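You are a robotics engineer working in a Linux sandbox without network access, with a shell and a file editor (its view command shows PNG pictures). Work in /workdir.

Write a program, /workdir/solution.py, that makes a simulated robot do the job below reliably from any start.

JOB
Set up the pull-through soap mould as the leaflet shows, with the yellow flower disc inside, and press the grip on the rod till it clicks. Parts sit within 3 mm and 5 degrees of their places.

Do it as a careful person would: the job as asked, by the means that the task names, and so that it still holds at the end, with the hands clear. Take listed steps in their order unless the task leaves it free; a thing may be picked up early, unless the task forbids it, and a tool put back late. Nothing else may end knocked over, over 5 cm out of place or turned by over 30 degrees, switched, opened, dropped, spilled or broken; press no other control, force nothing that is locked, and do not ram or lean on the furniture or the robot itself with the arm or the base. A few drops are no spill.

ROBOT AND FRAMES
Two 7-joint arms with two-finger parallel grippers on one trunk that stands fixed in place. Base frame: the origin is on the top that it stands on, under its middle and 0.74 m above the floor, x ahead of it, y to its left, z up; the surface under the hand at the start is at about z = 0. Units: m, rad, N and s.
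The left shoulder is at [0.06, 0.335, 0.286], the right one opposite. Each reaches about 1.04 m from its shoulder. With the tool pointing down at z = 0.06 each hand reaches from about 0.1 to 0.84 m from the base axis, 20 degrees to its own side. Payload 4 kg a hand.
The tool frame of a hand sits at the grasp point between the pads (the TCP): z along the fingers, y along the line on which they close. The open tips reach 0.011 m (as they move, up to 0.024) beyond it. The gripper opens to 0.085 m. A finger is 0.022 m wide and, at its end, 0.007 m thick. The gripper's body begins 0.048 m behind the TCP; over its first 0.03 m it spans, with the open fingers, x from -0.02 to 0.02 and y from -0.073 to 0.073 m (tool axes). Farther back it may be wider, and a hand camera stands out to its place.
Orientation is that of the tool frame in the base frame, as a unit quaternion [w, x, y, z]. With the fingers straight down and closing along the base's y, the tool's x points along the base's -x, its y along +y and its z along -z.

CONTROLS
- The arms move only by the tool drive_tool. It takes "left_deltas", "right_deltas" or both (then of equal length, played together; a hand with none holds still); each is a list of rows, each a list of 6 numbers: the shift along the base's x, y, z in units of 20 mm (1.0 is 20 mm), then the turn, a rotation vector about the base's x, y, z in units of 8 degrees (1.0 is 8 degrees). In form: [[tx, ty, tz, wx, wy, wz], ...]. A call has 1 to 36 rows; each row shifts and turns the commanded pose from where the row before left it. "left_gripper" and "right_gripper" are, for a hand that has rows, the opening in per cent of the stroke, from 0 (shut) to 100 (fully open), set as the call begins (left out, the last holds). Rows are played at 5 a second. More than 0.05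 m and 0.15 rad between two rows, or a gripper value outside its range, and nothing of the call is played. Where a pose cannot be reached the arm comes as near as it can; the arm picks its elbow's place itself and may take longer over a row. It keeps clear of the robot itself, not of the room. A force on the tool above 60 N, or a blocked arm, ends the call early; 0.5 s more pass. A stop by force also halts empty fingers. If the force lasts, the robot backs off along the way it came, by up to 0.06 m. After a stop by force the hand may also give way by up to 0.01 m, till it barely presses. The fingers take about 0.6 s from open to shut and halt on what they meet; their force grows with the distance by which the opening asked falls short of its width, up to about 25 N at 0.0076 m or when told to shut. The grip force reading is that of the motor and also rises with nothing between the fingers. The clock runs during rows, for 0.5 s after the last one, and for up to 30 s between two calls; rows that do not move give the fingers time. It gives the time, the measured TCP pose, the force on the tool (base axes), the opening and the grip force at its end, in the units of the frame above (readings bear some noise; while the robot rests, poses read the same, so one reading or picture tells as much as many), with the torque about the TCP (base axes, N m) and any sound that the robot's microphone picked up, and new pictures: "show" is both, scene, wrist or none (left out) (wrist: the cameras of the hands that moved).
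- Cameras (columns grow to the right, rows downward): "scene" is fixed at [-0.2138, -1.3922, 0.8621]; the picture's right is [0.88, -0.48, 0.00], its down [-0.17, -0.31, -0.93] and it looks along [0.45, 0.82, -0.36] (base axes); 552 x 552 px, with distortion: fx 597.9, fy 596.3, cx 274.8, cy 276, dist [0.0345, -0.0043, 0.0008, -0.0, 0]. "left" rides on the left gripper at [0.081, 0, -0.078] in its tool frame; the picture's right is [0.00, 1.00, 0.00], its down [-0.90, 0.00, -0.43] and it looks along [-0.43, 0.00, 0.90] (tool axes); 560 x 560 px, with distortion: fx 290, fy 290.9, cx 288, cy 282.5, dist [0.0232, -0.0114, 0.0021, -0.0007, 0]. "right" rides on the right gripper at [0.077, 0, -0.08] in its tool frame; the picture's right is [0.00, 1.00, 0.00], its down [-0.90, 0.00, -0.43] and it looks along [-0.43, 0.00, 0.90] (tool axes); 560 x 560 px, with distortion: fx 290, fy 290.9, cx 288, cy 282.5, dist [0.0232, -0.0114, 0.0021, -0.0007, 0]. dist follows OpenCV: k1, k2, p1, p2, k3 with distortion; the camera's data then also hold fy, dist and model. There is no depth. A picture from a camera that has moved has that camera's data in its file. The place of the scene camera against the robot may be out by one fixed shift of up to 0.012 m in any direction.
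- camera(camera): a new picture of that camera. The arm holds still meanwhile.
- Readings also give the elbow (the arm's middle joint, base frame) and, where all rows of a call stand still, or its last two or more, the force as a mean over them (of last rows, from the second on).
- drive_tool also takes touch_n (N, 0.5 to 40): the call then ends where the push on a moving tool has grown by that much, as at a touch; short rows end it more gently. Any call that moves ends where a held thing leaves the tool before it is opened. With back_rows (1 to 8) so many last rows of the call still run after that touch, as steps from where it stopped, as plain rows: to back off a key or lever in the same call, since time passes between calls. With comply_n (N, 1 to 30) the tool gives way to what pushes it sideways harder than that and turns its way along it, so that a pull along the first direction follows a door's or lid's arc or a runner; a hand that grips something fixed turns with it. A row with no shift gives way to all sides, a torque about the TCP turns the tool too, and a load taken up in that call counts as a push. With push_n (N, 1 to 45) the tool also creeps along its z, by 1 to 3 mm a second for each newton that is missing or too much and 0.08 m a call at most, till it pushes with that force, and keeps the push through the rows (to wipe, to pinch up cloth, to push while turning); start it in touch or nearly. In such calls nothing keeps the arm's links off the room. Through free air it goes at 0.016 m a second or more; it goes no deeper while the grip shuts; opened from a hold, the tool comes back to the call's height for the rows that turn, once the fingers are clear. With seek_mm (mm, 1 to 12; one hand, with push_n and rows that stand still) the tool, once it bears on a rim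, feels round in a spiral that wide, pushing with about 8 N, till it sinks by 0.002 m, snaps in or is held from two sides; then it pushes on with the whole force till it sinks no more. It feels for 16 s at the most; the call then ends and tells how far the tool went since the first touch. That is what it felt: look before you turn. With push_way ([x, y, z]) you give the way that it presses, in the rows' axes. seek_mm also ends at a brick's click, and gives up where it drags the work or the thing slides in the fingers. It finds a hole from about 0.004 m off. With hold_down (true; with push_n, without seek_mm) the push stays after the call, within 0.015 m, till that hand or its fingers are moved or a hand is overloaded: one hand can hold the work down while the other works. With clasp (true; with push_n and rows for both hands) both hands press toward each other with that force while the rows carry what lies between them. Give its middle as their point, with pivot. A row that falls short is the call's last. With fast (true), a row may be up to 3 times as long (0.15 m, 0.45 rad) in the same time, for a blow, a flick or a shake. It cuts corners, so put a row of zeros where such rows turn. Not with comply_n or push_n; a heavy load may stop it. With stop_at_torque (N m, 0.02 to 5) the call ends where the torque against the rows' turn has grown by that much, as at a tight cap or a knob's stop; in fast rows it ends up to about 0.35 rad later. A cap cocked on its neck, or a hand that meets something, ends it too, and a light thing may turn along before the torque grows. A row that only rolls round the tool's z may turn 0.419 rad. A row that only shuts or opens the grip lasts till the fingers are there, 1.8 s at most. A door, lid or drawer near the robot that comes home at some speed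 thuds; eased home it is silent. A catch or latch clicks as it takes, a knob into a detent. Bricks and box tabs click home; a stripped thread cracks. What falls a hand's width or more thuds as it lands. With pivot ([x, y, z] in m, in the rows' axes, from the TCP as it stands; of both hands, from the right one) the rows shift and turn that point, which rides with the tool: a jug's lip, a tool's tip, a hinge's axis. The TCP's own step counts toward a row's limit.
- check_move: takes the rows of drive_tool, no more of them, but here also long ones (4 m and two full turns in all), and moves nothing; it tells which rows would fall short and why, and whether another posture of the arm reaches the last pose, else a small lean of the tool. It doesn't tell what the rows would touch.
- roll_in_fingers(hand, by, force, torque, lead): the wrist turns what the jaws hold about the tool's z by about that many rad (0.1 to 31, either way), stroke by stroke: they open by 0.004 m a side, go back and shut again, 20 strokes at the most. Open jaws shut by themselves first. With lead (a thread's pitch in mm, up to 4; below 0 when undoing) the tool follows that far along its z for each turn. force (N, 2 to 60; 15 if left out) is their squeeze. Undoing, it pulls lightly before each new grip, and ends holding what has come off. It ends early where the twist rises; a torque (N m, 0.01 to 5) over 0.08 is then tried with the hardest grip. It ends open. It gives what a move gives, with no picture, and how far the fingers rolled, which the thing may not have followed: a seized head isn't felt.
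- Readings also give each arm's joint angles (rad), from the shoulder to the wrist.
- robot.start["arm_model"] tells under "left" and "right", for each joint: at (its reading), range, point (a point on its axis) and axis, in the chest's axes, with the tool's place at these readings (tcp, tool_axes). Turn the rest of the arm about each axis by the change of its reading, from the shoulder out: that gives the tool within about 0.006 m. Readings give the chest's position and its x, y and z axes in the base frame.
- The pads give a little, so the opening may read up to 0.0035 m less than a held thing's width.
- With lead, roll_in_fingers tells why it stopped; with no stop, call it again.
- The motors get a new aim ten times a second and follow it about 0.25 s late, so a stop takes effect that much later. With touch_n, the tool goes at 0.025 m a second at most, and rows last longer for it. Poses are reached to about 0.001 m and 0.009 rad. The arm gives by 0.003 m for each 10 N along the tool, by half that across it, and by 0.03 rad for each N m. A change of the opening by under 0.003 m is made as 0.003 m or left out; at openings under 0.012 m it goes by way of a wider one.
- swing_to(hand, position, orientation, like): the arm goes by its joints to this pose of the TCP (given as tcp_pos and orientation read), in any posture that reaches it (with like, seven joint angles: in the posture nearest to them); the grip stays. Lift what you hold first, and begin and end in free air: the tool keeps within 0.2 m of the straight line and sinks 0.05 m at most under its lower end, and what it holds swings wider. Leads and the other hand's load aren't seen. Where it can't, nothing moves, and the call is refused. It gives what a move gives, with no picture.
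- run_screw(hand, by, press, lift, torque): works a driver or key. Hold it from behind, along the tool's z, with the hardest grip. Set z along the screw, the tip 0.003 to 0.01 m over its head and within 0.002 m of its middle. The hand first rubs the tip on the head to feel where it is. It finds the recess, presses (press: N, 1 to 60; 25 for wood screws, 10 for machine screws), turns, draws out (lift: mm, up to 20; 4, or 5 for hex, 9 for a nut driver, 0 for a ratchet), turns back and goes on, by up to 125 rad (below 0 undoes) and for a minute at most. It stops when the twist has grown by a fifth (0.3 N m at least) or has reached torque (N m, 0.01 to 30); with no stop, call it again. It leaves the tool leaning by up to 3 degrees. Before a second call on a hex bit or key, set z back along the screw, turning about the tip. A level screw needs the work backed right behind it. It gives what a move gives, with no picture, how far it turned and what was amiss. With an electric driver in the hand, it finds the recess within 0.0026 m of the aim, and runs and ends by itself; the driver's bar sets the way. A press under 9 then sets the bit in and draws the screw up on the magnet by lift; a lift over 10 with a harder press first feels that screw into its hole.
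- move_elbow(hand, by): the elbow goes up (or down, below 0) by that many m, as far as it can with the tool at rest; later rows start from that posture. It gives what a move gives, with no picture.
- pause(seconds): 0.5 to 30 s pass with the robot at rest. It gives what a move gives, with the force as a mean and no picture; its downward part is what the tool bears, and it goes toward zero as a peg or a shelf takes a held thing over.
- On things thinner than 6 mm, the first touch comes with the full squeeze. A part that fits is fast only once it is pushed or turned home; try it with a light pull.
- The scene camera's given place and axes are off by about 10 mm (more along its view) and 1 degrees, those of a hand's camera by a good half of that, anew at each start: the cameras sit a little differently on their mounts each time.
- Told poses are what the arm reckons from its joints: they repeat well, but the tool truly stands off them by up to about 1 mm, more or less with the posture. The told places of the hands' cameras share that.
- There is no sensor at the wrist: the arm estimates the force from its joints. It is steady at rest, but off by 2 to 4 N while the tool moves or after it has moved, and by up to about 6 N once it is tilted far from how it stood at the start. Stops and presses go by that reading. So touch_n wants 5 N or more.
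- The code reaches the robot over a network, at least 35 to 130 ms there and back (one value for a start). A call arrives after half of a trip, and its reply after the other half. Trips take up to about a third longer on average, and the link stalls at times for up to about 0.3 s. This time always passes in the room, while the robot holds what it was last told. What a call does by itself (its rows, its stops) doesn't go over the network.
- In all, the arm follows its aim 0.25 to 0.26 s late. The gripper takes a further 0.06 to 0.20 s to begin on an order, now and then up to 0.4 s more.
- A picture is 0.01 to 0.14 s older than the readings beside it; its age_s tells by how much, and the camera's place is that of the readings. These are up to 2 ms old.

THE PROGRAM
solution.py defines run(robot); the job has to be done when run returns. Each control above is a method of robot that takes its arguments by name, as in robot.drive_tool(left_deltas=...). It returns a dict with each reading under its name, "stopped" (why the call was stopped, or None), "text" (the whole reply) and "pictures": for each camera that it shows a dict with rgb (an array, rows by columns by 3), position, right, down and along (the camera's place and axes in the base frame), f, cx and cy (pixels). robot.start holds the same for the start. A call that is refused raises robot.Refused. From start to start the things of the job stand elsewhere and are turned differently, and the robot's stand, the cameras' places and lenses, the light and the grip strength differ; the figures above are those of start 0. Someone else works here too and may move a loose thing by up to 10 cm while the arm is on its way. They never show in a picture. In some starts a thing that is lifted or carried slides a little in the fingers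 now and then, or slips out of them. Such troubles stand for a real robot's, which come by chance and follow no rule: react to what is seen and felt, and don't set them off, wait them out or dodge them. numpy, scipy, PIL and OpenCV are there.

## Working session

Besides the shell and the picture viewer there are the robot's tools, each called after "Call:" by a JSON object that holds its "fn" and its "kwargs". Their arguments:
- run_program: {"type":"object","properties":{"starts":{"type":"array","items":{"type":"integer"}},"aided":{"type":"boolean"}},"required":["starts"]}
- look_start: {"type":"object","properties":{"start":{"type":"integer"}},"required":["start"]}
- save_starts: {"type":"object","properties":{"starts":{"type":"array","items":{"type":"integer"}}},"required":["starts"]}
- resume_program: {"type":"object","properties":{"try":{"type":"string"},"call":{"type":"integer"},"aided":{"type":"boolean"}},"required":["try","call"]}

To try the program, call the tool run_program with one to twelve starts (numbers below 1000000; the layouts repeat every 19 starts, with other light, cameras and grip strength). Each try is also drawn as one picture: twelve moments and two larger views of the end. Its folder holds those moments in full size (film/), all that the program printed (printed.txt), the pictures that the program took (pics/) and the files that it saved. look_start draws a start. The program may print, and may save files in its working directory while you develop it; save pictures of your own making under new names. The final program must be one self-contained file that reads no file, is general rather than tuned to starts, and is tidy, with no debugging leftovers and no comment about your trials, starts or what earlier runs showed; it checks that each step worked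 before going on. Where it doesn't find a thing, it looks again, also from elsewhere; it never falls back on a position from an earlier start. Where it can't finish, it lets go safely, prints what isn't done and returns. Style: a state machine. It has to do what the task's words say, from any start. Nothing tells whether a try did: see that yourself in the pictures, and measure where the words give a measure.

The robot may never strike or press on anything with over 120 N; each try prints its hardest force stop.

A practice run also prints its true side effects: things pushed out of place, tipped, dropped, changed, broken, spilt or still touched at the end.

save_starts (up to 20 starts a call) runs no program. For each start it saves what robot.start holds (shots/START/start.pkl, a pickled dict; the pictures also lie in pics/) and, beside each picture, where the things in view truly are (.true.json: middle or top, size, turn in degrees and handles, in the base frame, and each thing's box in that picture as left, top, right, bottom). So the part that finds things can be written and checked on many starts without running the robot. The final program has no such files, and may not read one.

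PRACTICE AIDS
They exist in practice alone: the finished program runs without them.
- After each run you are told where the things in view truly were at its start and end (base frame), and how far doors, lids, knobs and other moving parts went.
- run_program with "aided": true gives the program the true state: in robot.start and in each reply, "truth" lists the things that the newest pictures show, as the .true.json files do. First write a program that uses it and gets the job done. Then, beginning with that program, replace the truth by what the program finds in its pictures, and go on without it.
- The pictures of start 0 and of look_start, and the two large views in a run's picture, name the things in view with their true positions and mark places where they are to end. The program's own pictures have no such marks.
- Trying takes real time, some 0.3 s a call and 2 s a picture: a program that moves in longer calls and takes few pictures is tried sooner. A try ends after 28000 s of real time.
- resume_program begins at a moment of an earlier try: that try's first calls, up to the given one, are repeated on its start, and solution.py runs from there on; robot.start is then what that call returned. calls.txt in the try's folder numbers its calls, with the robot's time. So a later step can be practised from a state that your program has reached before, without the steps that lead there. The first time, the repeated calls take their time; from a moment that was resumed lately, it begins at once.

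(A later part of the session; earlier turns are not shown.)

Call:
{"fn": "run_program", "kwargs": {"starts": [176,177,178,179,180,181,182,183,184,185]}}

```text
start 176: the program ran to its end; ended at 863 s after 398 calls; force stops 0; side effects: none; picture: runs/063_start176/film.png
truly, at the start (base frame, m): column mould foot middle [0.27, 0.085, 0.028], turned -90.0 degrees; mould end cap middle [0.36, -0.05, 0.023], turned -53.0 degrees; pull rod middle [0.424, -0.093, 0.032], turned 0.0 degrees; flower pattern disc middle [0.428, 0.364, 0.018], turned -159.0 degrees; mould pipe middle [0.353, 0.307, 0.069], turned 63.0 degrees; guide collar middle [0.203, -0.021, 0.018], turned 2.0 degrees; pouring spout middle [0.362, -0.158, 0.033], turned 78.0 degrees; rod grip middle [0.448, 0.107, 0.022], turned 45.0 degrees; leaflet middle [0.578, 0.083, 0.133], turned -90.0 degrees; star pattern disc middle [0.285, 0.188, 0.018], turned -90.0 degrees; column mould kit board middle [0.33, 0.085, 0.018], turned -90.0 degrees; wheel pattern disc middle [0.285, 0.332, 0.018], turned -90.0 degrees
truly, at the end (base frame, m): column mould foot middle [0.27, 0.085, 0.028], turned -90.0 degrees; mould end cap middle [0.27, 0.085, 0.049], turned -23.0 degrees; pull rod middle [0.27, 0.085, 0.132], turned 156.0 degrees; mould pipe middle [0.27, 0.085, 0.103], turned 63.0 degrees; guide collar middle [0.269, 0.085, 0.159], turned 168.0 degrees; pouring spout middle [0.269, 0.085, 0.177], turned 123.0 degrees; rod grip middle [0.27, 0.085, 0.226], turned 45.0 degrees; wheel pattern disc middle [0.285, 0.332, 0.018], turned -90.0 degrees; star pattern disc middle [0.285, 0.188, 0.018], turned -90.0 degrees
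carry (cap): the cap slipped out of the fingers
The mould is set up.

start 177: the program ran to its end; ended at 828 s after 368 calls; force stops 0; side effects: none; picture: runs/063_start177/film.png
truly, at the start (base frame, m): column mould foot middle [0.269, 0.071, 0.028], turned -90.0 degrees; mould end cap middle [0.401, 0.208, 0.023], turned -143.0 degrees; pull rod middle [0.424, -0.106, 0.032], turned 0.0 degrees; flower pattern disc middle [0.2, 0.282, 0.018], turned 12.0 degrees; mould pipe middle [0.371, 0.312, 0.069], turned 61.0 degrees; guide collar middle [0.224, -0.034, 0.018], turned 112.0 degrees; pouring spout middle [0.356, -0.159, 0.033], turned 7.0 degrees; rod grip middle [0.354, -0.018, 0.022], turned 89.0 degrees; wheel pattern disc middle [0.283, 0.318, 0.018], turned -90.0 degrees; star pattern disc middle [0.284, 0.174, 0.018], turned -90.0 degrees; leaflet middle [0.58, 0.085, 0.133], turned -90.0 degrees; column mould kit board middle [0.329, 0.071, 0.018], turned -90.0 degrees; leaflet middle [0.556, 0.085, 0.773], turned 90.0 degrees
truly, at the end (base frame, m): column mould foot middle [0.269, 0.071, 0.028], turned -90.0 degrees; mould end cap middle [0.269, 0.071, 0.049], turned 83.0 degrees; pull rod middle [0.27, 0.071, 0.132], turned -165.0 degrees; mould pipe middle [0.269, 0.071, 0.103], turned 61.0 degrees; guide collar middle [0.27, 0.071, 0.159], turned -119.0 degrees; pouring spout middle [0.27, 0.071, 0.177], turned 60.0 degrees; rod grip middle [0.27, 0.071, 0.226], turned 170.0 degrees; wheel pattern disc middle [0.283, 0.318, 0.018], turned -90.0 degrees
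carry (collar): the collar slipped out of the fingers
The mould is set up.

start 178: the program ran to its end; ended at 772 s after 353 calls; force stops 0; side effects: none; picture: runs/063_start178/film.png
truly, at the start (base frame, m): column mould foot middle [0.27, 0.135, 0.028], turned -90.0 degrees; mould end cap middle [0.378, 0.182, 0.023], turned 180.0 degrees; pull rod middle [0.424, -0.043, 0.032], turned 0.0 degrees; flower pattern disc middle [0.219, 0.281, 0.018], turned 100.0 degrees; mould pipe middle [0.361, 0.371, 0.069], turned -109.0 degrees; guide collar middle [0.201, 0.018, 0.018], turned -70.0 degrees; pouring spout middle [0.312, -0.132, 0.033], turned 105.0 degrees; rod grip middle [0.371, 0.099, 0.022], turned 149.0 degrees; wheel pattern disc middle [0.285, 0.382, 0.018], turned -90.0 degrees; star pattern disc middle [0.285, 0.238, 0.018], turned -90.0 degrees; column mould kit board middle [0.33, 0.135, 0.018], turned -90.0 degrees; leaflet middle [0.58, 0.135, 0.133], turned -90.0 degrees
truly, at the end (base frame, m): column mould foot middle [0.27, 0.135, 0.028], turned -90.0 degrees; mould end cap middle [0.27, 0.136, 0.049], turned -120.0 degrees; pull rod middle [0.271, 0.136, 0.132], turned 165.0 degrees; mould pipe middle [0.27, 0.136, 0.103], turned -93.0 degrees; guide collar middle [0.27, 0.137, 0.159], turned 126.0 degrees; pouring spout middle [0.271, 0.137, 0.177], turned 15.0 degrees; rod grip middle [0.271, 0.136, 0.226], turned 104.0 degrees; wheel pattern disc middle [0.285, 0.382, 0.018], turned -90.0 degrees; star pattern disc middle [0.285, 0.238, 0.018], turned -90.0 degrees
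The mould is set up.

start 179: the program ran to its end; ended at 873 s after 394 calls; force stops 0; side effects: none; picture: runs/063_start179/film.png
truly, at the start (base frame, m): column mould foot middle [0.211, 0.061, 0.027], turned -102.0 degrees; mould end cap middle [0.389, 0.265, 0.023], turned 69.0 degrees; pull rod middle [0.42, -0.064, 0.032], turned 0.0 degrees; flower pattern disc middle [0.191, 0.285, 0.017], turned -115.0 degrees; mould pipe middle [0.478, 0.485, 0.025], turned -24.0 degrees; guide collar middle [0.355, -0.157, 0.018], turned 177.0 degrees; pouring spout middle [0.206, -0.066, 0.033], turned -147.0 degrees; rod grip middle [0.397, 0.126, 0.022], turned 120.0 degrees; wheel pattern disc middle [0.279, 0.361, 0.018], turned -90.0 degrees; leaflet middle [0.573, 0.12, 0.133], turned -89.0 degrees; star pattern disc middle [0.28, 0.217, 0.018], turned -90.0 degrees; column mould kit board middle [0.325, 0.114, 0.018], turned -90.0 degrees
truly, at the end (base frame, m): column mould foot middle [0.234, 0.061, 0.028], turned -101.0 degrees; mould end cap middle [0.234, 0.061, 0.049], turned 73.0 degrees; pull rod middle [0.235, 0.061, 0.132], turned 139.0 degrees; mould pipe middle [0.234, 0.061, 0.103], turned -114.0 degrees; guide collar middle [0.234, 0.061, 0.159], turned -74.0 degrees; pouring spout middle [0.234, 0.06, 0.177], turned -8.0 degrees; rod grip middle [0.235, 0.061, 0.226], turned 139.0 degrees; wheel pattern disc middle [0.279, 0.361, 0.018], turned -90.0 degrees; star pattern disc middle [0.28, 0.217, 0.018], turned -90.0 degrees
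fetch (pipe): the pipe slipped out of the fingers
The mould is set up.

start 180: the program ran to its end; ended at 821 s after 371 calls; force stops 0; side effects: none; picture: runs/063_start180/film.png
truly, at the start (base frame, m): column mould foot middle [0.233, 0.085, 0.028], turned -177.0 degrees; mould end cap middle [0.41, 0.218, 0.023], turned 75.0 degrees; pull rod middle [0.421, -0.099, 0.032], turned 0.0 degrees; flower pattern disc middle [0.333, -0.063, 0.018], turned -31.0 degrees; mould pipe middle [0.364, 0.339, 0.069], turned -25.0 degrees; guide collar middle [0.202, -0.063, 0.018], turned -95.0 degrees; pouring spout middle [0.366, -0.201, 0.033], turned 85.0 degrees; rod grip middle [0.366, 0.057, 0.022], turned -55.0 degrees; wheel pattern disc middle [0.278, 0.325, 0.018], turned -90.0 degrees; star pattern disc middle [0.279, 0.181, 0.018], turned -90.0 degrees; leaflet middle [0.581, 0.067, 0.133], turned -91.0 degrees; column mould kit board middle [0.325, 0.078, 0.018], turned -90.0 degrees
truly, at the end (base frame, m): column mould foot middle [0.233, 0.085, 0.028], turned -177.0 degrees; mould end cap middle [0.233, 0.086, 0.049], turned 63.0 degrees; pull rod middle [0.233, 0.085, 0.132], turned 138.0 degrees; mould pipe middle [0.233, 0.086, 0.103], turned -22.0 degrees; guide collar middle [0.234, 0.086, 0.159], turned -1.0 degrees; pouring spout middle [0.234, 0.086, 0.177], turned -146.0 degrees; rod grip middle [0.233, 0.085, 0.226], turned -52.0 degrees; wheel pattern disc middle [0.278, 0.325, 0.018], turned -90.0 degrees; star pattern disc middle [0.279, 0.181, 0.018], turned -90.0 degrees
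fetch (spout): the spout is not where it was
The mould is set up.

start 181: the program ran to its end; ended at 752 s after 354 calls; force stops 0; side effects: none; picture: runs/063_start181/film.png
truly, at the start (base frame, m): column mould foot middle [0.32, 0.07, 0.028], turned 20.0 degrees; mould end cap middle [0.373, 0.189, 0.023], turned -89.0 degrees; pull rod middle [0.422, -0.103, 0.032], turned 1.0 degrees; flower pattern disc middle [0.438, 0.333, 0.018], turned -108.0 degrees; mould pipe middle [0.342, 0.358, 0.069], turned 112.0 degrees; guide collar middle [0.189, 0.036, 0.016], turned -64.0 degrees; pouring spout middle [0.209, -0.099, 0.033], turned -98.0 degrees; rod grip middle [0.355, -0.128, 0.022], turned -68.0 degrees; wheel pattern disc middle [0.276, 0.32, 0.018], turned -89.0 degrees; star pattern disc middle [0.278, 0.176, 0.018], turned -89.0 degrees; leaflet middle [0.58, 0.085, 0.133], turned -90.0 degrees; column mould kit board middle [0.325, 0.073, 0.018], turned -89.0 degrees; leaflet middle [0.556, 0.085, 0.773], turned 90.0 degrees
truly, at the end (base frame, m): column mould foot middle [0.32, 0.07, 0.028], turned 20.0 degrees; mould end cap middle [0.32, 0.071, 0.049], turned -118.0 degrees; pull rod middle [0.319, 0.071, 0.132], turned 125.0 degrees; mould pipe middle [0.32, 0.071, 0.103], turned 102.0 degrees; guide collar middle [0.32, 0.071, 0.159], turned 92.0 degrees; pouring spout middle [0.319, 0.072, 0.177], turned 26.0 degrees; rod grip middle [0.319, 0.071, 0.226], turned -79.0 degrees; wheel pattern disc middle [0.276, 0.32, 0.018], turned -89.0 degrees; star pattern disc middle [0.278, 0.176, 0.018], turned -89.0 degrees
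The mould is set up.

start 182: the program ran to its end; ended at 792 s after 373 calls; force stops 0; side effects: none; picture: runs/063_start182/film.png
truly, at the start (base frame, m): column mould foot middle [0.312, 0.065, 0.028], turned 72.0 degrees; mould end cap middle [0.394, 0.24, 0.023], turned 99.0 degrees; pull rod middle [0.424, -0.093, 0.032], turned 0.0 degrees; flower pattern disc middle [0.465, 0.353, 0.016], turned 150.0 degrees; mould pipe middle [0.358, 0.33, 0.069], turned 61.0 degrees; guide collar middle [0.259, -0.062, 0.018], turned 95.0 degrees; pouring spout middle [0.345, -0.156, 0.033], turned -113.0 degrees; rod grip middle [0.352, 0.171, 0.022], turned 134.0 degrees; star pattern disc middle [0.285, 0.188, 0.018], turned -90.0 degrees; column mould kit board middle [0.33, 0.085, 0.018], turned -90.0 degrees; leaflet middle [0.582, 0.063, 0.133], turned -92.0 degrees; wheel pattern disc middle [0.285, 0.332, 0.018], turned -90.0 degrees; leaflet middle [0.556, 0.085, 0.773], turned 90.0 degrees
truly, at the end (base frame, m): column mould foot middle [0.312, 0.065, 0.028], turned 71.0 degrees; mould end cap middle [0.312, 0.065, 0.049], turned -115.0 degrees; pull rod middle [0.312, 0.065, 0.132], turned 131.0 degrees; mould pipe middle [0.312, 0.065, 0.103], turned 73.0 degrees; guide collar middle [0.312, 0.065, 0.159], turned 46.0 degrees; pouring spout middle [0.312, 0.064, 0.177], turned -139.0 degrees; rod grip middle [0.311, 0.065, 0.226], turned 116.0 degrees; wheel pattern disc middle [0.285, 0.332, 0.018], turned -90.0 degrees; star pattern disc middle [0.285, 0.188, 0.018], turned -90.0 degrees
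fetch (collar): the collar is not where it was
The mould is set up.

start 183: the program ran to its end; ended at 791 s after 377 calls; force stops 0; side effects: none; picture: runs/063_start183/film.png
truly, at the start (base frame, m): column mould foot middle [0.145, 0.081, 0.026], turned 155.0 degrees; mould end cap middle [0.371, 0.126, 0.023], turned -4.0 degrees; pull rod middle [0.374, -0.093, 0.032], turned 0.0 degrees; flower pattern disc middle [0.258, 0.253, 0.018], turned 178.0 degrees; mould pipe middle [0.161, 0.288, 0.069], turned 165.0 degrees; guide collar middle [0.24, -0.04, 0.018], turned -90.0 degrees; pouring spout middle [0.186, -0.134, 0.033], turned 116.0 degrees; rod grip middle [0.295, -0.013, 0.022], turned 97.0 degrees; leaflet middle [0.53, 0.085, 0.133], turned -90.0 degrees; column mould kit board middle [0.28, 0.085, 0.018], turned -90.0 degrees; star pattern disc middle [0.235, 0.188, 0.018], turned -90.0 degrees; wheel pattern disc middle [0.235, 0.332, 0.018], turned -90.0 degrees
truly, at the end (base frame, m): column mould foot middle [0.189, 0.082, 0.028], turned 156.0 degrees; mould end cap middle [0.189, 0.083, 0.049], turned 16.0 degrees; pull rod middle [0.189, 0.083, 0.132], turned 171.0 degrees; mould pipe middle [0.189, 0.083, 0.103], turned 172.0 degrees; guide collar middle [0.189, 0.083, 0.159], turned 111.0 degrees; pouring spout middle [0.19, 0.083, 0.177], turned 122.0 degrees; rod grip middle [0.189, 0.083, 0.226], turned -137.0 degrees; wheel pattern disc middle [0.235, 0.332, 0.018], turned -90.0 degrees; star pattern disc middle [0.235, 0.188, 0.018], turned -90.0 degrees
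The mould is set up.

start 184: the program ran to its end; ended at 806 s after 380 calls; force stops 0; side effects: none; picture: runs/063_start184/film.png
truly, at the start (base frame, m): column mould foot middle [0.216, 0.118, 0.027], turned 1.0 degrees; mould end cap middle [0.371, 0.085, 0.023], turned 83.0 degrees; pull rod middle [0.429, -0.041, 0.032], turned 2.0 degrees; flower pattern disc middle [0.442, 0.411, 0.018], turned 162.0 degrees; mould pipe middle [0.359, 0.402, 0.069], turned -48.0 degrees; guide collar middle [0.26, 0.001, 0.018], turned -14.0 degrees; pouring spout middle [0.322, -0.149, 0.033], turned -41.0 degrees; rod grip middle [0.358, 0.161, 0.022], turned 31.0 degrees; wheel pattern disc middle [0.278, 0.38, 0.018], turned -88.0 degrees; star pattern disc middle [0.282, 0.236, 0.018], turned -88.0 degrees; leaflet middle [0.58, 0.135, 0.133], turned -90.0 degrees; column mould kit board middle [0.33, 0.134, 0.018], turned -88.0 degrees
truly, at the end (base frame, m): column mould foot middle [0.241, 0.117, 0.028], turned 1.0 degrees; mould end cap middle [0.241, 0.117, 0.049], turned 98.0 degrees; pull rod middle [0.241, 0.118, 0.132], turned 151.0 degrees; mould pipe middle [0.241, 0.118, 0.103], turned 15.0 degrees; guide collar middle [0.242, 0.117, 0.159], turned -43.0 degrees; pouring spout middle [0.242, 0.118, 0.177], turned -45.0 degrees; rod grip middle [0.242, 0.118, 0.226], turned 168.0 degrees; wheel pattern disc middle [0.278, 0.38, 0.018], turned -88.0 degrees; star pattern disc middle [0.282, 0.236, 0.018], turned -88.0 degrees
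carry (pipe): the right arm stopped (right hand): the arm was blocked; the commanded pose is now the measured one
The mould is set up.

start 185: the program ran to its end; ended at 788 s after 360 calls; force stops 0; side effects: none; picture: runs/063_start185/film.png
truly, at the start (base frame, m): column mould foot middle [0.323, 0.167, 0.028], turned 71.0 degrees; mould end cap middle [0.378, 0.313, 0.023], turned 135.0 degrees; pull rod middle [0.418, -0.006, 0.032], turned 0.0 degrees; flower pattern disc middle [0.234, 0.344, 0.018], turned -121.0 degrees; mould pipe middle [0.362, 0.439, 0.069], turned -128.0 degrees; guide collar middle [0.199, -0.003, 0.018], turned 7.0 degrees; pouring spout middle [0.273, -0.086, 0.033], turned -79.0 degrees; rod grip middle [0.432, 0.172, 0.022], turned 136.0 degrees; wheel pattern disc middle [0.275, 0.418, 0.018], turned -90.0 degrees; star pattern disc middle [0.277, 0.274, 0.018], turned -90.0 degrees; leaflet middle [0.58, 0.169, 0.133], turned -91.0 degrees; column mould kit board middle [0.322, 0.171, 0.018], turned -90.0 degrees
truly, at the end (base frame, m): column mould foot middle [0.323, 0.167, 0.028], turned 71.0 degrees; mould end cap middle [0.324, 0.167, 0.049], turned 101.0 degrees; pull rod middle [0.325, 0.167, 0.132], turned 115.0 degrees; mould pipe middle [0.324, 0.167, 0.103], turned -133.0 degrees; guide collar middle [0.325, 0.167, 0.159], turned 138.0 degrees; pouring spout middle [0.325, 0.167, 0.177], turned -53.0 degrees; rod grip middle [0.325, 0.167, 0.226], turned 88.0 degrees; wheel pattern disc middle [0.275, 0.418, 0.018], turned -90.0 degrees; star pattern disc middle [0.277, 0.274, 0.018], turned -90.0 degrees; column mould kit board middle [0.322, 0.171, 0.018], turned -90.0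 degrees
The mould is set up.
```

```bash
cd /workdir && cp cand_063.py final_063.py && cat runs/063_start184/printed.txt; sed -n 135,185p runs/063_start184/calls.txt | cut -c1-260 | tr '\n' ';'; echo; ls runs/063_start184/film; grep -l "blocked" runs/*/printed.txt runs/*/log.txt 2>/dev/null; sed -n 110,233p src/e_plan.py
```

```text
carry (pipe): the right arm stopped (right hand): the arm was blocked; the commanded pose is now the measured one
The mould is set up.
135 295.6 s swing_to;136 296.6 s swing_to;137 302.6 s swing_to;138 302.6 s camera;139 304.4 s swing_to;140 307.7 s swing_to;141 311.0 s swing_to;142 311.0 s camera;143 311.1 s camera;144 313.3 s drive_tool;145 314.0 s drive_tool;146 314.8 s drive_tool;147 315.6 s drive_tool;148 316.3 s drive_tool;149 318.5 s drive_tool;150 320.6 s drive_tool;151 322.7 s drive_tool;152 325.3 s drive_tool;153 326.6 s drive_tool;154 328.6 s drive_tool;155 330.1 s drive_tool;156 332.5 s swing_to;157 334.6 s swing_to;158 340.7 s swing_to;159 340.7 s camera;160 350.8 s swing_to;161 350.9 s camera;162 356.6 s swing_to;163 357.9 s drive_tool;164 359.8 s swing_to;165 361.4 s swing_to;166 364.1 s swing_to;167 364.1 s camera;168 366.4 s drive_tool;169 366.4 s camera;170 368.1 s drive_tool;171 368.3 s camera;172 369.9 s drive_tool;173 371.7 s drive_tool;174 373.7 s drive_tool;175 381.6 s swing_to;176 386.7 s swing_to;177 387.5 s drive_tool;178 388.2 s drive_tool;179 389.2 s drive_tool;180 392.2 s swing_to;181 395.4 s swing_to;182 396.4 s swing_to;183 402.5 s swing_to;184 402.6 s camera;185 405.5 s swing_to;
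00_0s.png
01_26s.png
02_83s.png
03_132s.png
04_167s.png
05_216s.png
06_275s.png
07_351s.png
08_438s.png
09_540s.png
10_667s.png
11_806s.png
runs/006_start6/printed.txt
runs/009_start20/printed.txt
runs/028_start58/printed.txt
runs/063_start184/printed.txt
runs/028_start58/log.txt
            hand_room[free] = np.minimum(hand_room[free], self.hand_room(runs[free, step]))
        free = np.flatnonzero(hand_room > MM)
        q, index, swivel = kinematics.solve(runs[free, 0])
        if not len(q):
            return []
        index = free[index]
        first = q = kinematics.follow(q, runs[index, 0])[0]
        good, slack, room = np.ones(len(q), bool), np.full(len(q), 0.4), np.full(len(q), 0.04)
        for step in range(runs.shape[1]):
            q, reached = kinematics.follow(q, runs[index, step], 3)
            good &= reached
            slack, room = np.minimum(slack, kinematics.slack(q)), np.minimum(room, self.link_rooms(q)[0].min(axis=1))
        cost = ((penalty + 100 * np.maximum(0.015 - hand_room, 0))[index]
                + 40 * (0.04 - room) + 5 * (0.4 - slack) + np.abs(swivel) / 80)
        good &= (slack > 0.1) & (room > 0.01)
        return [Option(cost[i], index[i], first[i]) for i in np.argsort(cost) if good[i]]

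    def path(self, start, options):
        """One of the best options, and postures that lead to it by free straight lines in joint space; or None.

        Trees grow from both ends. With time they take in worse options, and pass closer to the obstacles.
        Near an end, the path may be as close to each obstacle as that end is.
        """
        free = self.rooms(np.array([option.posture for option in options[:500]])).min(axis=1) > -0.002
        options = list(itertools.compress(options, free))
        options = options[:10] + options[10:40:3] + options[40:400:12]
        ends = np.array([start] + [option.posture for option in options])
        rooms_at_ends, margin = self.rooms(ends), 0.02

        def free_part(a, b):
            line = np.linspace(a, b, int(effort(b - a) / 0.025) + 2)
            for first in range(1, len(line), 12):
                piece = line[first:first + 12]
                needed = (rooms_at_ends - 0.002 + 0.08 * effort(piece[:, None] - ends)[..., None]).min(axis=1)
                blocked = np.flatnonzero((self.rooms(piece) < np.minimum(needed, margin)).any(axis=1))
                if len(blocked):
                    return line[1:first + blocked[0] - 1], False
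            return line[1:], True

        def grow(tree, aim):
            route = tree[effort(np.array([route[-1] for route in tree]) - aim).argmin()]
            line, whole = free_part(route[-1], aim)
            for q in line[::-8][::-1]:
                route = route + [q]
                tree.append(route)
            return route, whole

        outward, inward, waiting = [[start]], [], list(options)
        for step in range(600 if options else 0):
            margin = max(0.02 - step / 15000, 0.008)
            while waiting and waiting[0].cost < options[0].cost + 1 + (step / 60) ** 2:
                option = waiting.pop(0)
                inward.append([option, option.posture])
                if free_part(start, option.posture)[1]:
                    return option, [start, option.posture]
            tree, other = (inward, outward) if step % 2 else (outward, inward)
            near = grow(tree, self.beside(tree[RANDOM.integers(len(tree))][-1]))[0]
            far, met = grow(other, near[-1])
            if met:
                (option, *back), route = (near, far) if step % 2 else (far, near)
                route, short = route[1:] + back[-2::-1], [start]
                while route:
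                    reach = next(k for k in reversed(range(len(route))) if not k or free_part(short[-1], route[k])[1])
                    short, route = short + [route[reach]], route[reach + 1:]
                return option, short
        return None

    def beside(self, q):
        """A random posture near this one: with the joints moved anyhow, or with the tool mainly shifted up and back."""
        tool = self.kinematics.forward(q[None])[0][0]
        if RANDOM.random() < 0.3:
            q = q + RANDOM.normal(0, 0.1, 7) / JOINT_WEIGHT
        else:
            goal = shifted(tool, RANDOM.normal(0.04 * (UP - tool[:3, 2]), 0.07))
            q = self.kinematics.follow(q[None] + RANDOM.normal(0, 0.15, 7), goal[None], 2)[0][0]
        return np.clip(q, *self.kinematics.limits.T + [[0.08], [-0.08]])


Option = collections.namedtuple("Option", "cost index posture")
JOINT_WEIGHT = np.array([0.35, 0.45, 0.3, 0.4, 0.25, 0.3, 0.1])
DRUMS = {"foot": [(42.3, 0, 38)], "rod": [(8, 0, 4), (3, 0, 186)],
         "spout": [(10, 0, 14), (15, 14, 20), (21, 20, 28), (28, 28, 47)],
         **{name: [(21.5, 0, 3), (7.5, 0, 17)] for name in ("disc", "star", "wheel")}}


def effort(change):
    """About how far a change of the joint angles moves the arm, in m."""
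    return np.abs(change) @ JOINT_WEIGHT


def columns(options):
    """The options' costs, indices and postures as arrays."""
    return (np.array(column) for column in zip(*options))


def pedestal(kinematics):
    return Drum(pose(kinematics.shoulder * [1, 1, 0]), 0.048, 0, 0.3)


def standing_things(leaflet):
    """The robot's mast and the leaflet's stand; leaflet is the sheet's frame at the middle of its lower edge."""
    return [Block.between((-0.12, -0.045, 0), (0.08, 0.045, 0.14)),
            Block.between((-0.03, -0.03, 0), (0.03, 0.03, 0.85), pose((0, 0, 0.1), about("y", -11)), extra=0.005),
            Block.between((-0.006, -0.22, 0), (0.2, 0.22, 0.335), leaflet)]


def room(leaflet):
    """The bench, the shelf above it and the furniture around it."""
    shelf = leaflet[0, 3] - 0.045
    return [Block.between((-2, -2, -1), (2, 2, 0)),
            Block.between((shelf, -2, 0.6), (2, 2, 2)),
            Block.between((shelf, -2, 0.48), (2, -0.38, 2)),
            Block.between((shelf, 0.62, 0.48), (2, 2, 2)),
            Block.between((shelf + 0.22, -2, 0), (2, 2, 2)),
            Block.between((-2, -2, 0), (-0.35, 2, 2)),
            Block.between((-2, 0.71, 0), (2, 2, 2)),
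            Block.between((-2, -2, 0), (2, -0.46, 0.22))]


def fixtures(board):
    """The kit's board, with the rod's cradle and the ring on it; board is the frame under the board's middle."""
    return [Block.between((-0.13, -0.29, -0.1), (0.13, 0.29, BOARD_TOP), board),
            Drum(board @ pose((-0.02, -0.22, 0)), 0.0185, 0, 0.025, 0.002),
            *(Block(board @ pose((0.094, y, 0.019)), (0.012, 0.005, 0.019), 0.002) for y in (-0.1165, -0.244))]
```

View /workdir/runs/063_start184/film.png

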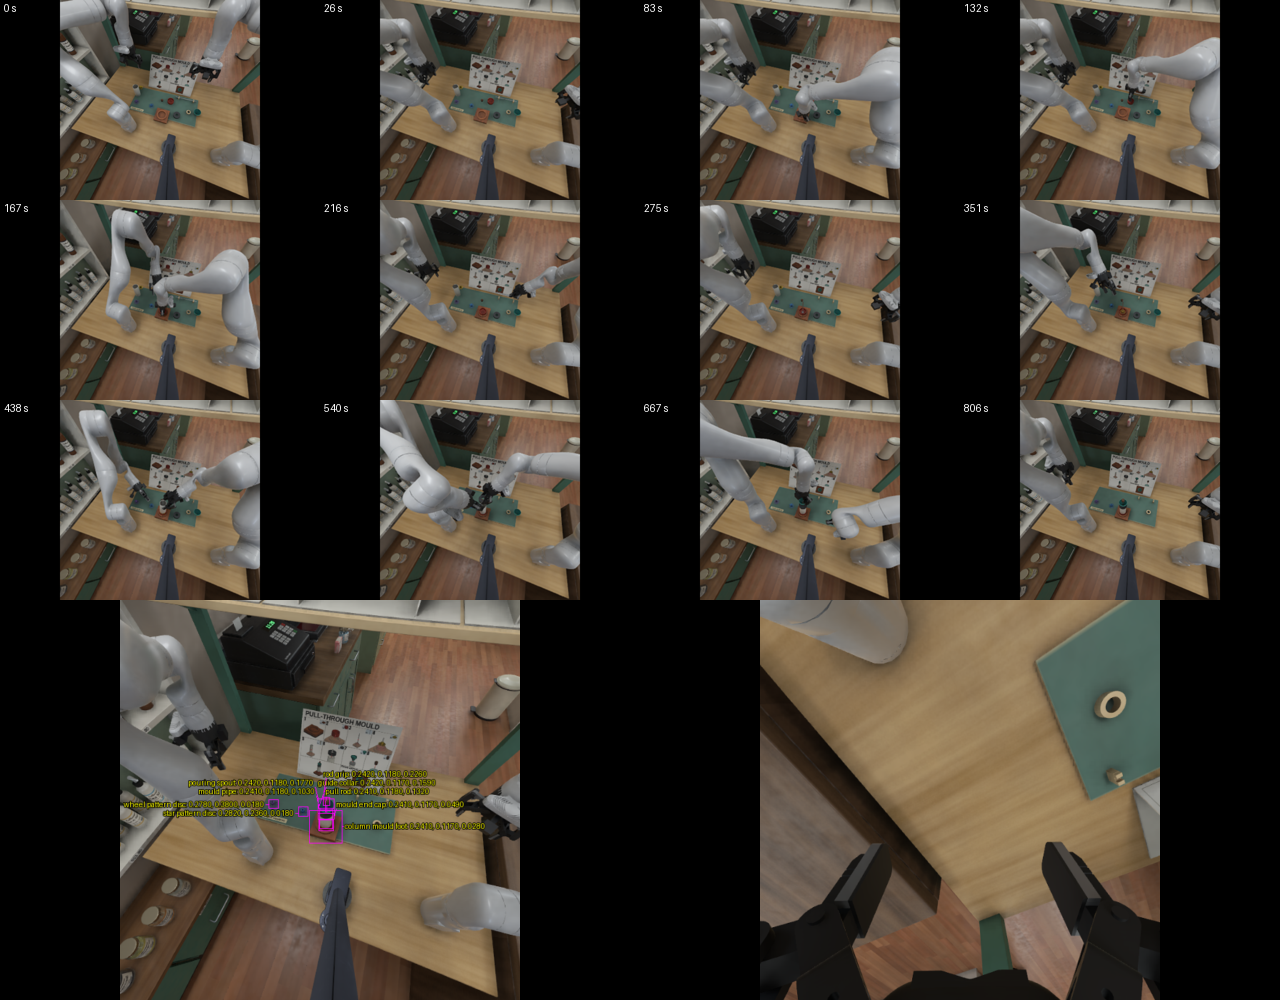

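```bash
cd /workdir && cat > dev_look.py <<'E'
import pickle,cv2
def run(robot):
    print(robot.start['text'][:1500])
    pickle.dump({k:v for k,v in robot.start.items() if k!='pictures'},open('start.pkl','wb'))
    for c in ('scene','left','right'):
        r=robot.camera(camera=c); cv2.imwrite('look_%s.png'%c,r['pictures'][c]['rgb'][...,::-1])
E
cp dev_look.py solution.py; grep -h -B1 -A1 "blocked" runs/006_start6/printed.txt runs/009_start20/printed.txt runs/028_start58/printed.txt | cut -c1-200
```

```text
left go [ 0.356 -0.159  0.064] -> [ 0.3567 -0.1587  0.0635] ang 0.36 F [1.5 1.7 0.7] open 0.0555 stop None t 136.7
   !! ['stops so far: 1', 'stopped in row 10 (left hand): the arm was blocked (upper arm on something outside); the commanded pose is now the measured one']
left go [0.33   0.0942 0.2696] -> [0.3281 0.0731 0.2723] ang 3.46 F [-2.4 -1.4 -1.5] open 0.0555 stop stopped in row 10 (left hand): the arm was blocked (upper arm on something outside); the commanded
   !! ['right hand out of reach, approached as far as the arm can: row 9 (row 9: joint 1 at its end (1 is at the shoulder); short by 0.014 m and 0.035 rad)', 'stops so far: 1']
--
    raise Trouble(f"the {self.side} arm was stopped: {stopped}")
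core.Trouble: the right arm was stopped: stopped (right hand): the arm was blocked; the commanded pose is now the measured one
--
fetch (spout): the left arm stopped (left hand): the force on the tool passed its limit at 64 N (the readings are from after the stop); the commanded 
fetch (spout): the left arm stopped (left hand): the arm was blocked; the commanded pose is now the measured one
fetch (spout): there is no free way for the left arm
```

Call:
{"fn": "resume_program", "kwargs": {"try": "063_start184", "call": 176}}

```text
start 184: the program ran to its end; ended at 388 s after 3 calls; force stops 0; side effects: wj column pipe is still touched; picture: runs/064_start184/film.png
truly, at the start (base frame, m): column mould foot middle [0.216, 0.118, 0.027], turned 1.0 degrees; mould end cap middle [0.371, 0.085, 0.023], turned 83.0 degrees; pull rod middle [0.429, -0.041, 0.032], turned 2.0 degrees; flower pattern disc middle [0.442, 0.411, 0.018], turned 162.0 degrees; mould pipe middle [0.359, 0.402, 0.069], turned -48.0 degrees; guide collar middle [0.26, 0.001, 0.018], turned -14.0 degrees; pouring spout middle [0.322, -0.149, 0.033], turned -41.0 degrees; rod grip middle [0.358, 0.161, 0.022], turned 31.0 degrees; wheel pattern disc middle [0.278, 0.38, 0.018], turned -88.0 degrees; star pattern disc middle [0.282, 0.236, 0.018], turned -88.0 degrees; leaflet middle [0.58, 0.135, 0.133], turned -90.0 degrees; column mould kit board middle [0.33, 0.134, 0.018], turned -88.0 degrees
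truly, at the end (base frame, m): column mould foot middle [0.24, 0.117, 0.028], turned 1.0 degrees; mould end cap middle [0.24, 0.118, 0.049], turned 98.0 degrees; pull rod middle [0.241, 0.118, 0.132], turned 151.0 degrees; flower pattern disc middle [0.241, 0.118, 0.052], turned 131.0 degrees; mould pipe middle [0.22, 0.155, 0.382], turned 14.0 degrees; guide collar middle [0.26, 0.001, 0.018], turned -14.0 degrees; pouring spout middle [0.322, -0.149, 0.033], turned -41.0 degrees; rod grip middle [0.358, 0.161, 0.022], turned 31.0 degrees; wheel pattern disc middle [0.278, 0.38, 0.018], turned -88.0 degrees; star pattern disc middle [0.282, 0.236, 0.018], turned -88.0 degrees; column mould kit board middle [0.33, 0.135, 0.018], turned -88.0 degrees
t: 387.5
left_tcp_pos: [0.2703, 0.5101, 0.2801]
left_orientation: [0.001, -0.001, 1.0, 0.001]
left_force: [0.3, -1.2, -0.4]
left_torque: [0.08, 0.01, 0.03]
left_opening: 0.0852
left_gripper_force: 0.2
left_joint angles: [-0.461, -0.045, 0.243, 1.995, 0.012, 1.187, -2.445]
left_elbow: [0.0421, 0.327, 0.7061]
right_tcp_pos: [0.2227, 0.1507, 0.4238]
right_orientation: [-0.187, 0.804, -0.454, -0.335]
right_force: [0.1, 0.3, -2.0]
right_torque: [0.35, 0.12, 0.05]
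right_opening: 0.05
right_gripper_force: 29.7
right_joint angles: [1.374, 0.257, 0.742, 1.539, -0.972, 1.408, -1.517]
right_elbow: [0.0888, -0.223, 0.6919]
chest position: [-0.0, -0.0001, 0.2858]
chest axes: [[1.0, 0.0, 0.0], [0.0, 1.0, 0.0], [0.0, 0.0, 1.0]]
head pan, tilt: [0.323, 1.009]
```

Call:
{"fn": "resume_program", "kwargs": {"try": "063_start184", "call": 175}}

```text
start 184: the program ran to its end; ended at 381 s after 3 calls; force stops 0; side effects: wj column pipe is still touched; picture: runs/065_start184/film.png
truly, at the start (base frame, m): column mould foot middle [0.216, 0.118, 0.027], turned 1.0 degrees; mould end cap middle [0.371, 0.085, 0.023], turned 83.0 degrees; pull rod middle [0.429, -0.041, 0.032], turned 2.0 degrees; flower pattern disc middle [0.442, 0.411, 0.018], turned 162.0 degrees; mould pipe middle [0.359, 0.402, 0.069], turned -48.0 degrees; guide collar middle [0.26, 0.001, 0.018], turned -14.0 degrees; pouring spout middle [0.322, -0.149, 0.033], turned -41.0 degrees; rod grip middle [0.358, 0.161, 0.022], turned 31.0 degrees; wheel pattern disc middle [0.278, 0.38, 0.018], turned -88.0 degrees; star pattern disc middle [0.282, 0.236, 0.018], turned -88.0 degrees; leaflet middle [0.58, 0.135, 0.133], turned -90.0 degrees; column mould kit board middle [0.33, 0.134, 0.018], turned -88.0 degrees
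truly, at the end (base frame, m): column mould foot middle [0.24, 0.117, 0.028], turned 1.0 degrees; mould end cap middle [0.24, 0.118, 0.049], turned 98.0 degrees; pull rod middle [0.241, 0.118, 0.132], turned 151.0 degrees; flower pattern disc middle [0.241, 0.118, 0.052], turned 131.0 degrees; mould pipe middle [0.383, 0.227, 0.217], turned 159.0 degrees; guide collar middle [0.26, 0.001, 0.018], turned -14.0 degrees; pouring spout middle [0.322, -0.149, 0.033], turned -41.0 degrees; rod grip middle [0.358, 0.161, 0.022], turned 31.0 degrees; star pattern disc middle [0.282, 0.236, 0.018], turned -88.0 degrees; column mould kit board middle [0.33, 0.135, 0.018], turned -88.0 degrees; leaflet middle [0.58, 0.135, 0.133], turned -90.0 degrees; wheel pattern disc middle [0.278, 0.38, 0.018], turned -88.0 degrees
t: 380.5
left_tcp_pos: [0.2703, 0.5101, 0.2801]
left_orientation: [0.001, -0.001, 1.0, 0.001]
left_force: [0.1, -1.2, -0.5]
left_torque: [0.08, -0.01, 0.01]
left_opening: 0.0852
left_gripper_force: 0.2
left_joint angles: [-0.461, -0.045, 0.243, 1.995, 0.012, 1.187, -2.445]
left_elbow: [0.0421, 0.327, 0.7061]
right_tcp_pos: [0.3704, 0.1942, 0.2407]
right_orientation: [-0.021, 0.765, 0.619, 0.177]
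right_force: [0.2, -0.6, -0.4]
right_torque: [0.07, 0.16, 0.06]
right_opening: 0.05
right_gripper_force: 29.8
right_joint angles: [1.293, 0.539, 0.342, 1.435, -0.126, 0.845, 0.4]
right_elbow: [0.1248, -0.122, 0.6459]
chest position: [-0.0, -0.0001, 0.2858]
chest axes: [[1.0, 0.0, 0.0], [0.0, 1.0, 0.0], [0.0, 0.0, 1.0]]
head pan, tilt: [0.323, 1.009]
```

```bash
cd /workdir && cp final_063.py solution.py; ls -d runs/*184*
```

```text
runs/063_start184
runs/064_start184
runs/065_start184
```

```bash
cd /workdir && cmp solution.py final_063.py && echo same; ls runs/064_start184 runs/064_start184/film; python3 -c "
import cv2,numpy as np,glob
d='runs/064_start184/'
ims=[cv2.imread(d+'look_%s.png'%c) for c in ('scene','right')]+[cv2.imread(sorted(glob.glob(d+'film/*.png'))[-1])]
cv2.imwrite('/tmp/v.png',np.hstack([cv2.resize(i,(600,600)) for i in ims]))"; sed -n 104,231p src/a_base.py
```

```text
same
runs/064_start184:
calls.txt
film
film.png
look_left.png
look_right.png
look_scene.png
pics
printed.txt
solution.py
start.pkl

runs/064_start184/film:
00_0s.png
01_19s.png
02_40s.png
03_83s.png
04_112s.png
05_150s.png
06_177s.png
07_216s.png
08_260s.png
09_289s.png
10_350s.png
11_388s.png


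def hand_boxes(opening):
    """The hand as boxes (pose in the tool frame, half sizes); the two pads come first."""
    def box(centre, half):
        return pose(centre), np.array(half)

    def bar(a, b, width, thickness):
        a, b = np.array(a), np.array(b)
        return pose((a + b) / 2, swing(UP, unit(b - a))), np.array([width, thickness, norm(b - a) / 2])

    w, tip = opening / 2, fingertip(opening)
    knuckle = np.arctan2(-0.0061, 0.0315) + 0.8 * (1 - opening / STROKE)
    y, z = 0.0306 + 0.032 * np.cos(knuckle), -0.0835 + 0.032 * np.sin(knuckle)
    boxes = [box((0, s * (w + 0.00375), tip - 0.019), (0.011, 0.00375, 0.019)) for s in (1, -1)]
    for s in (1, -1):
        boxes += [box((0, s * (w + 0.0105), tip - 0.032), (0.009, 0.0035, 0.017)),
                  box((0, s * (w + 0.0165), tip - 0.048), (0.0135, 0.0145, 0.009)),
                  bar((0, s * 0.0132, -0.0775), (0, s * (w + 0.0075), tip - 0.041), 0.0195, 0.006),
                  bar((0, s * y, z - 0.005), (0, s * (w + 0.0255), tip - 0.047), 0.012, 0.0065),
                  bar((0, s * 0.0306, -0.0835), (0, s * y, z), 0.012, 0.007)]
    return boxes + [box((0, 0, -0.059), (0.014, 0.022, 0.011)),
                    box((0, 0, -0.083), (0.016, 0.04, 0.015)),
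                    box((0, 0, -0.121), (0.0375, 0.0375, 0.024)),
                    box((-0.041, 0, -0.1), (0.011, 0.018, 0.017)),
                    (pose((0.075, 0, -0.094), about("y", -25.5)), np.array([0.014, 0.02, 0.014])),
                    bar((0.08, 0, -0.095), (0.035, 0, -0.12), 0.006, 0.006),
                    box((0.05, 0, -0.153), (0.022, 0.046, 0.014))]


def box_points(frame, half, pitch):
    """Points on the surface of a box."""
    steps = [np.linspace(-h, h, int(np.ceil(2 * h / pitch)) + 1) for h in half]
    grid = np.array(list(itertools.product(*steps)))
    return apply(frame, grid[(np.abs(grid) >= half - 1e-9).any(axis=1)])


class Kinematics:
    """Forward and inverse kinematics of one arm, for many postures at a time."""

    def __init__(self, start, side):
        model = start["arm_model"][side]
        chest = pose(start["chest position"], np.array(start["chest axes"]).T)
        self.rest = np.array(model["at"])
        self.limits = np.array(model["range"])
        self.points = apply(chest, model["point"])
        self.axes = unit(np.array(model["axis"]) @ chest[:3, :3].T)
        self.tool = chest @ pose(model["tcp"], Rotation.from_matrix(np.array(model["tool_axes"]).T).as_matrix())
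        self.skew = np.array([np.cross(np.eye(3), a) for a in self.axes])
        tool, points, axes = (a[0] for a in self.forward(np.zeros((1, 7))))
        self.shoulder = np.r_[points[0, :2], points[1, 2]]
        self.lengths = np.diff([points[1, 2], points[3, 2], points[5, 2], tool[2, 3]])
        self.signs = np.sign(np.r_[axes[::2, 2], axes[1::2, 1]])[[0, 4, 1, 5, 2, 6, 3]]
        self.zero_axes = tool[:3, :3]

    def forward(self, q):
        """Tool poses, and a point and the axis of each joint."""
        d = (q - self.rest)[:, :, None, None]
        turns = np.eye(3) + np.sin(d) * self.skew + (1 - np.cos(d)) * (self.skew @ self.skew)
        r, t = np.broadcast_to(np.eye(3), (len(q), 3, 3)), np.zeros((len(q), 3))
        points, axes = np.empty((len(q), 7, 3)), np.empty((len(q), 7, 3))
        for i in range(7):
            points[:, i], axes[:, i] = r @ self.points[i] + t, r @ self.axes[i]
            r = r @ turns[:, i]
            t = points[:, i] - r @ self.points[i]
        tool = np.tile(np.eye(4), (len(q), 1, 1))
        tool[:, :3, :3], tool[:, :3, 3] = r @ self.tool[:3, :3], r @ self.tool[:3, 3] + t
        return tool, points, axes

    def follow(self, q, goals, rounds=4):
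        """Postures at the goals by the least joint motion, as the arm itself moves."""
        for _ in range(rounds):
            tool, points, axes = self.forward(q)
            turn = Rotation.from_matrix(goals[:, :3, :3] @ tool[:, :3, :3].transpose(0, 2, 1)).as_rotvec()
            error = np.hstack([goals[:, :3, 3] - tool[:, :3, 3], turn])
            jt = np.concatenate([np.cross(axes, tool[:, None, :3, 3] - points), axes], axis=2)
            q = q + (jt @ np.linalg.solve(jt.transpose(0, 2, 1) @ jt + 1e-5 * np.eye(6), error[..., None]))[..., 0]
        return q, np.abs(error).max(axis=1) < 0.002

    def slack(self, q):
        """The least distance of any joint from the ends of its range."""
        return np.minimum(q - self.limits[:, 0], self.limits[:, 1] - q).min(axis=-1)

    def solve(self, goals, swivels=(0, -15, 15, -30, 30, -50, 50)):
        """Postures for tool poses, taking shoulder and wrist as ball joints.

        Gives the postures that lie within the joints' ranges, the index of the
        goal of each, and by how many degrees its elbow is swung from the top.
        """
        upper, fore, hand = self.lengths
        index, swivel = (a.ravel() for a in np.meshgrid(np.arange(len(goals)), swivels, indexing="ij"))
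        reach = goals[index, :3, 3] - hand * goals[index, :3, 2] - self.shoulder
        span = np.linalg.norm(reach, axis=1, keepdims=True)
        along = reach / span
        top = unit(UP - along * along[:, 2:])
        out = top * np.cos(np.radians(swivel))[:, None] + np.cross(along, top) * np.sin(np.radians(swivel))[:, None]
        foot = (upper ** 2 - fore ** 2 + span ** 2) / (2 * span)
        elbow = foot * along + np.sqrt(np.maximum(upper ** 2 - foot ** 2, 0)) * out
        z = unit(elbow)
        y = unit(np.cross(out, along))
        arm = np.stack([np.cross(y, z), y, z], axis=2)
        z = unit(reach - elbow)
        forearm = np.stack([np.cross(y, z), y, z], axis=2)
        bend = np.arccos(np.clip(np.sum(arm[:, :, 2] * z, axis=1), -1, 1))
        wrist = forearm.transpose(0, 2, 1) @ goals[index, :3, :3] @ self.zero_axes.T

        def ball(m, s):
            return np.stack([np.arctan2(s * m[:, 1, 2], s * m[:, 0, 2]), s * np.arccos(np.clip(m[:, 2, 2], -1, 1)),
                             np.arctan2(s * m[:, 2, 1], -s * m[:, 2, 0])], axis=1)

        q = np.vstack([np.hstack([ball(arm, a), bend[:, None], ball(wrist, b)])
                       for a in (1, -1) for b in (1, -1)]) * self.signs
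        good = (self.slack(q) > 0.05) & np.tile(span[:, 0] < upper + fore - 0.01, 4)
        return q[good], np.tile(index, 4)[good], np.tile(swivel, 4)[good]

    def links(self, q):
        """Tool poses, and the arm from the shoulder to the flange as balls (centres, radii)."""
        tool, p, a = self.forward(q)
        flange = tool[:, :3, 3] - 0.17 * tool[:, :3, 2]

        def chain(u, v, n):
            return [u + (v - u) * k / n for k in range(1, n)]

        balls = (chain(p[:, 1], p[:, 3], 8) + [p[:, 3] + 0.03 * a[:, 3], p[:, 3] - 0.03 * a[:, 3]]
                 + chain(p[:, 3], p[:, 5], 7) + [p[:, 5] + 0.025 * a[:, 5], p[:, 5] - 0.025 * a[:, 5]]
                 + chain(p[:, 5], flange, 4) + [flange])
        radii = np.array([0.058] * 7 + [0.058] * 2 + [0.052] * 6 + [0.047] * 2 + [0.052, 0.048, 0.044, 0.044])
        return tool, np.stack(balls, axis=1), radii
```

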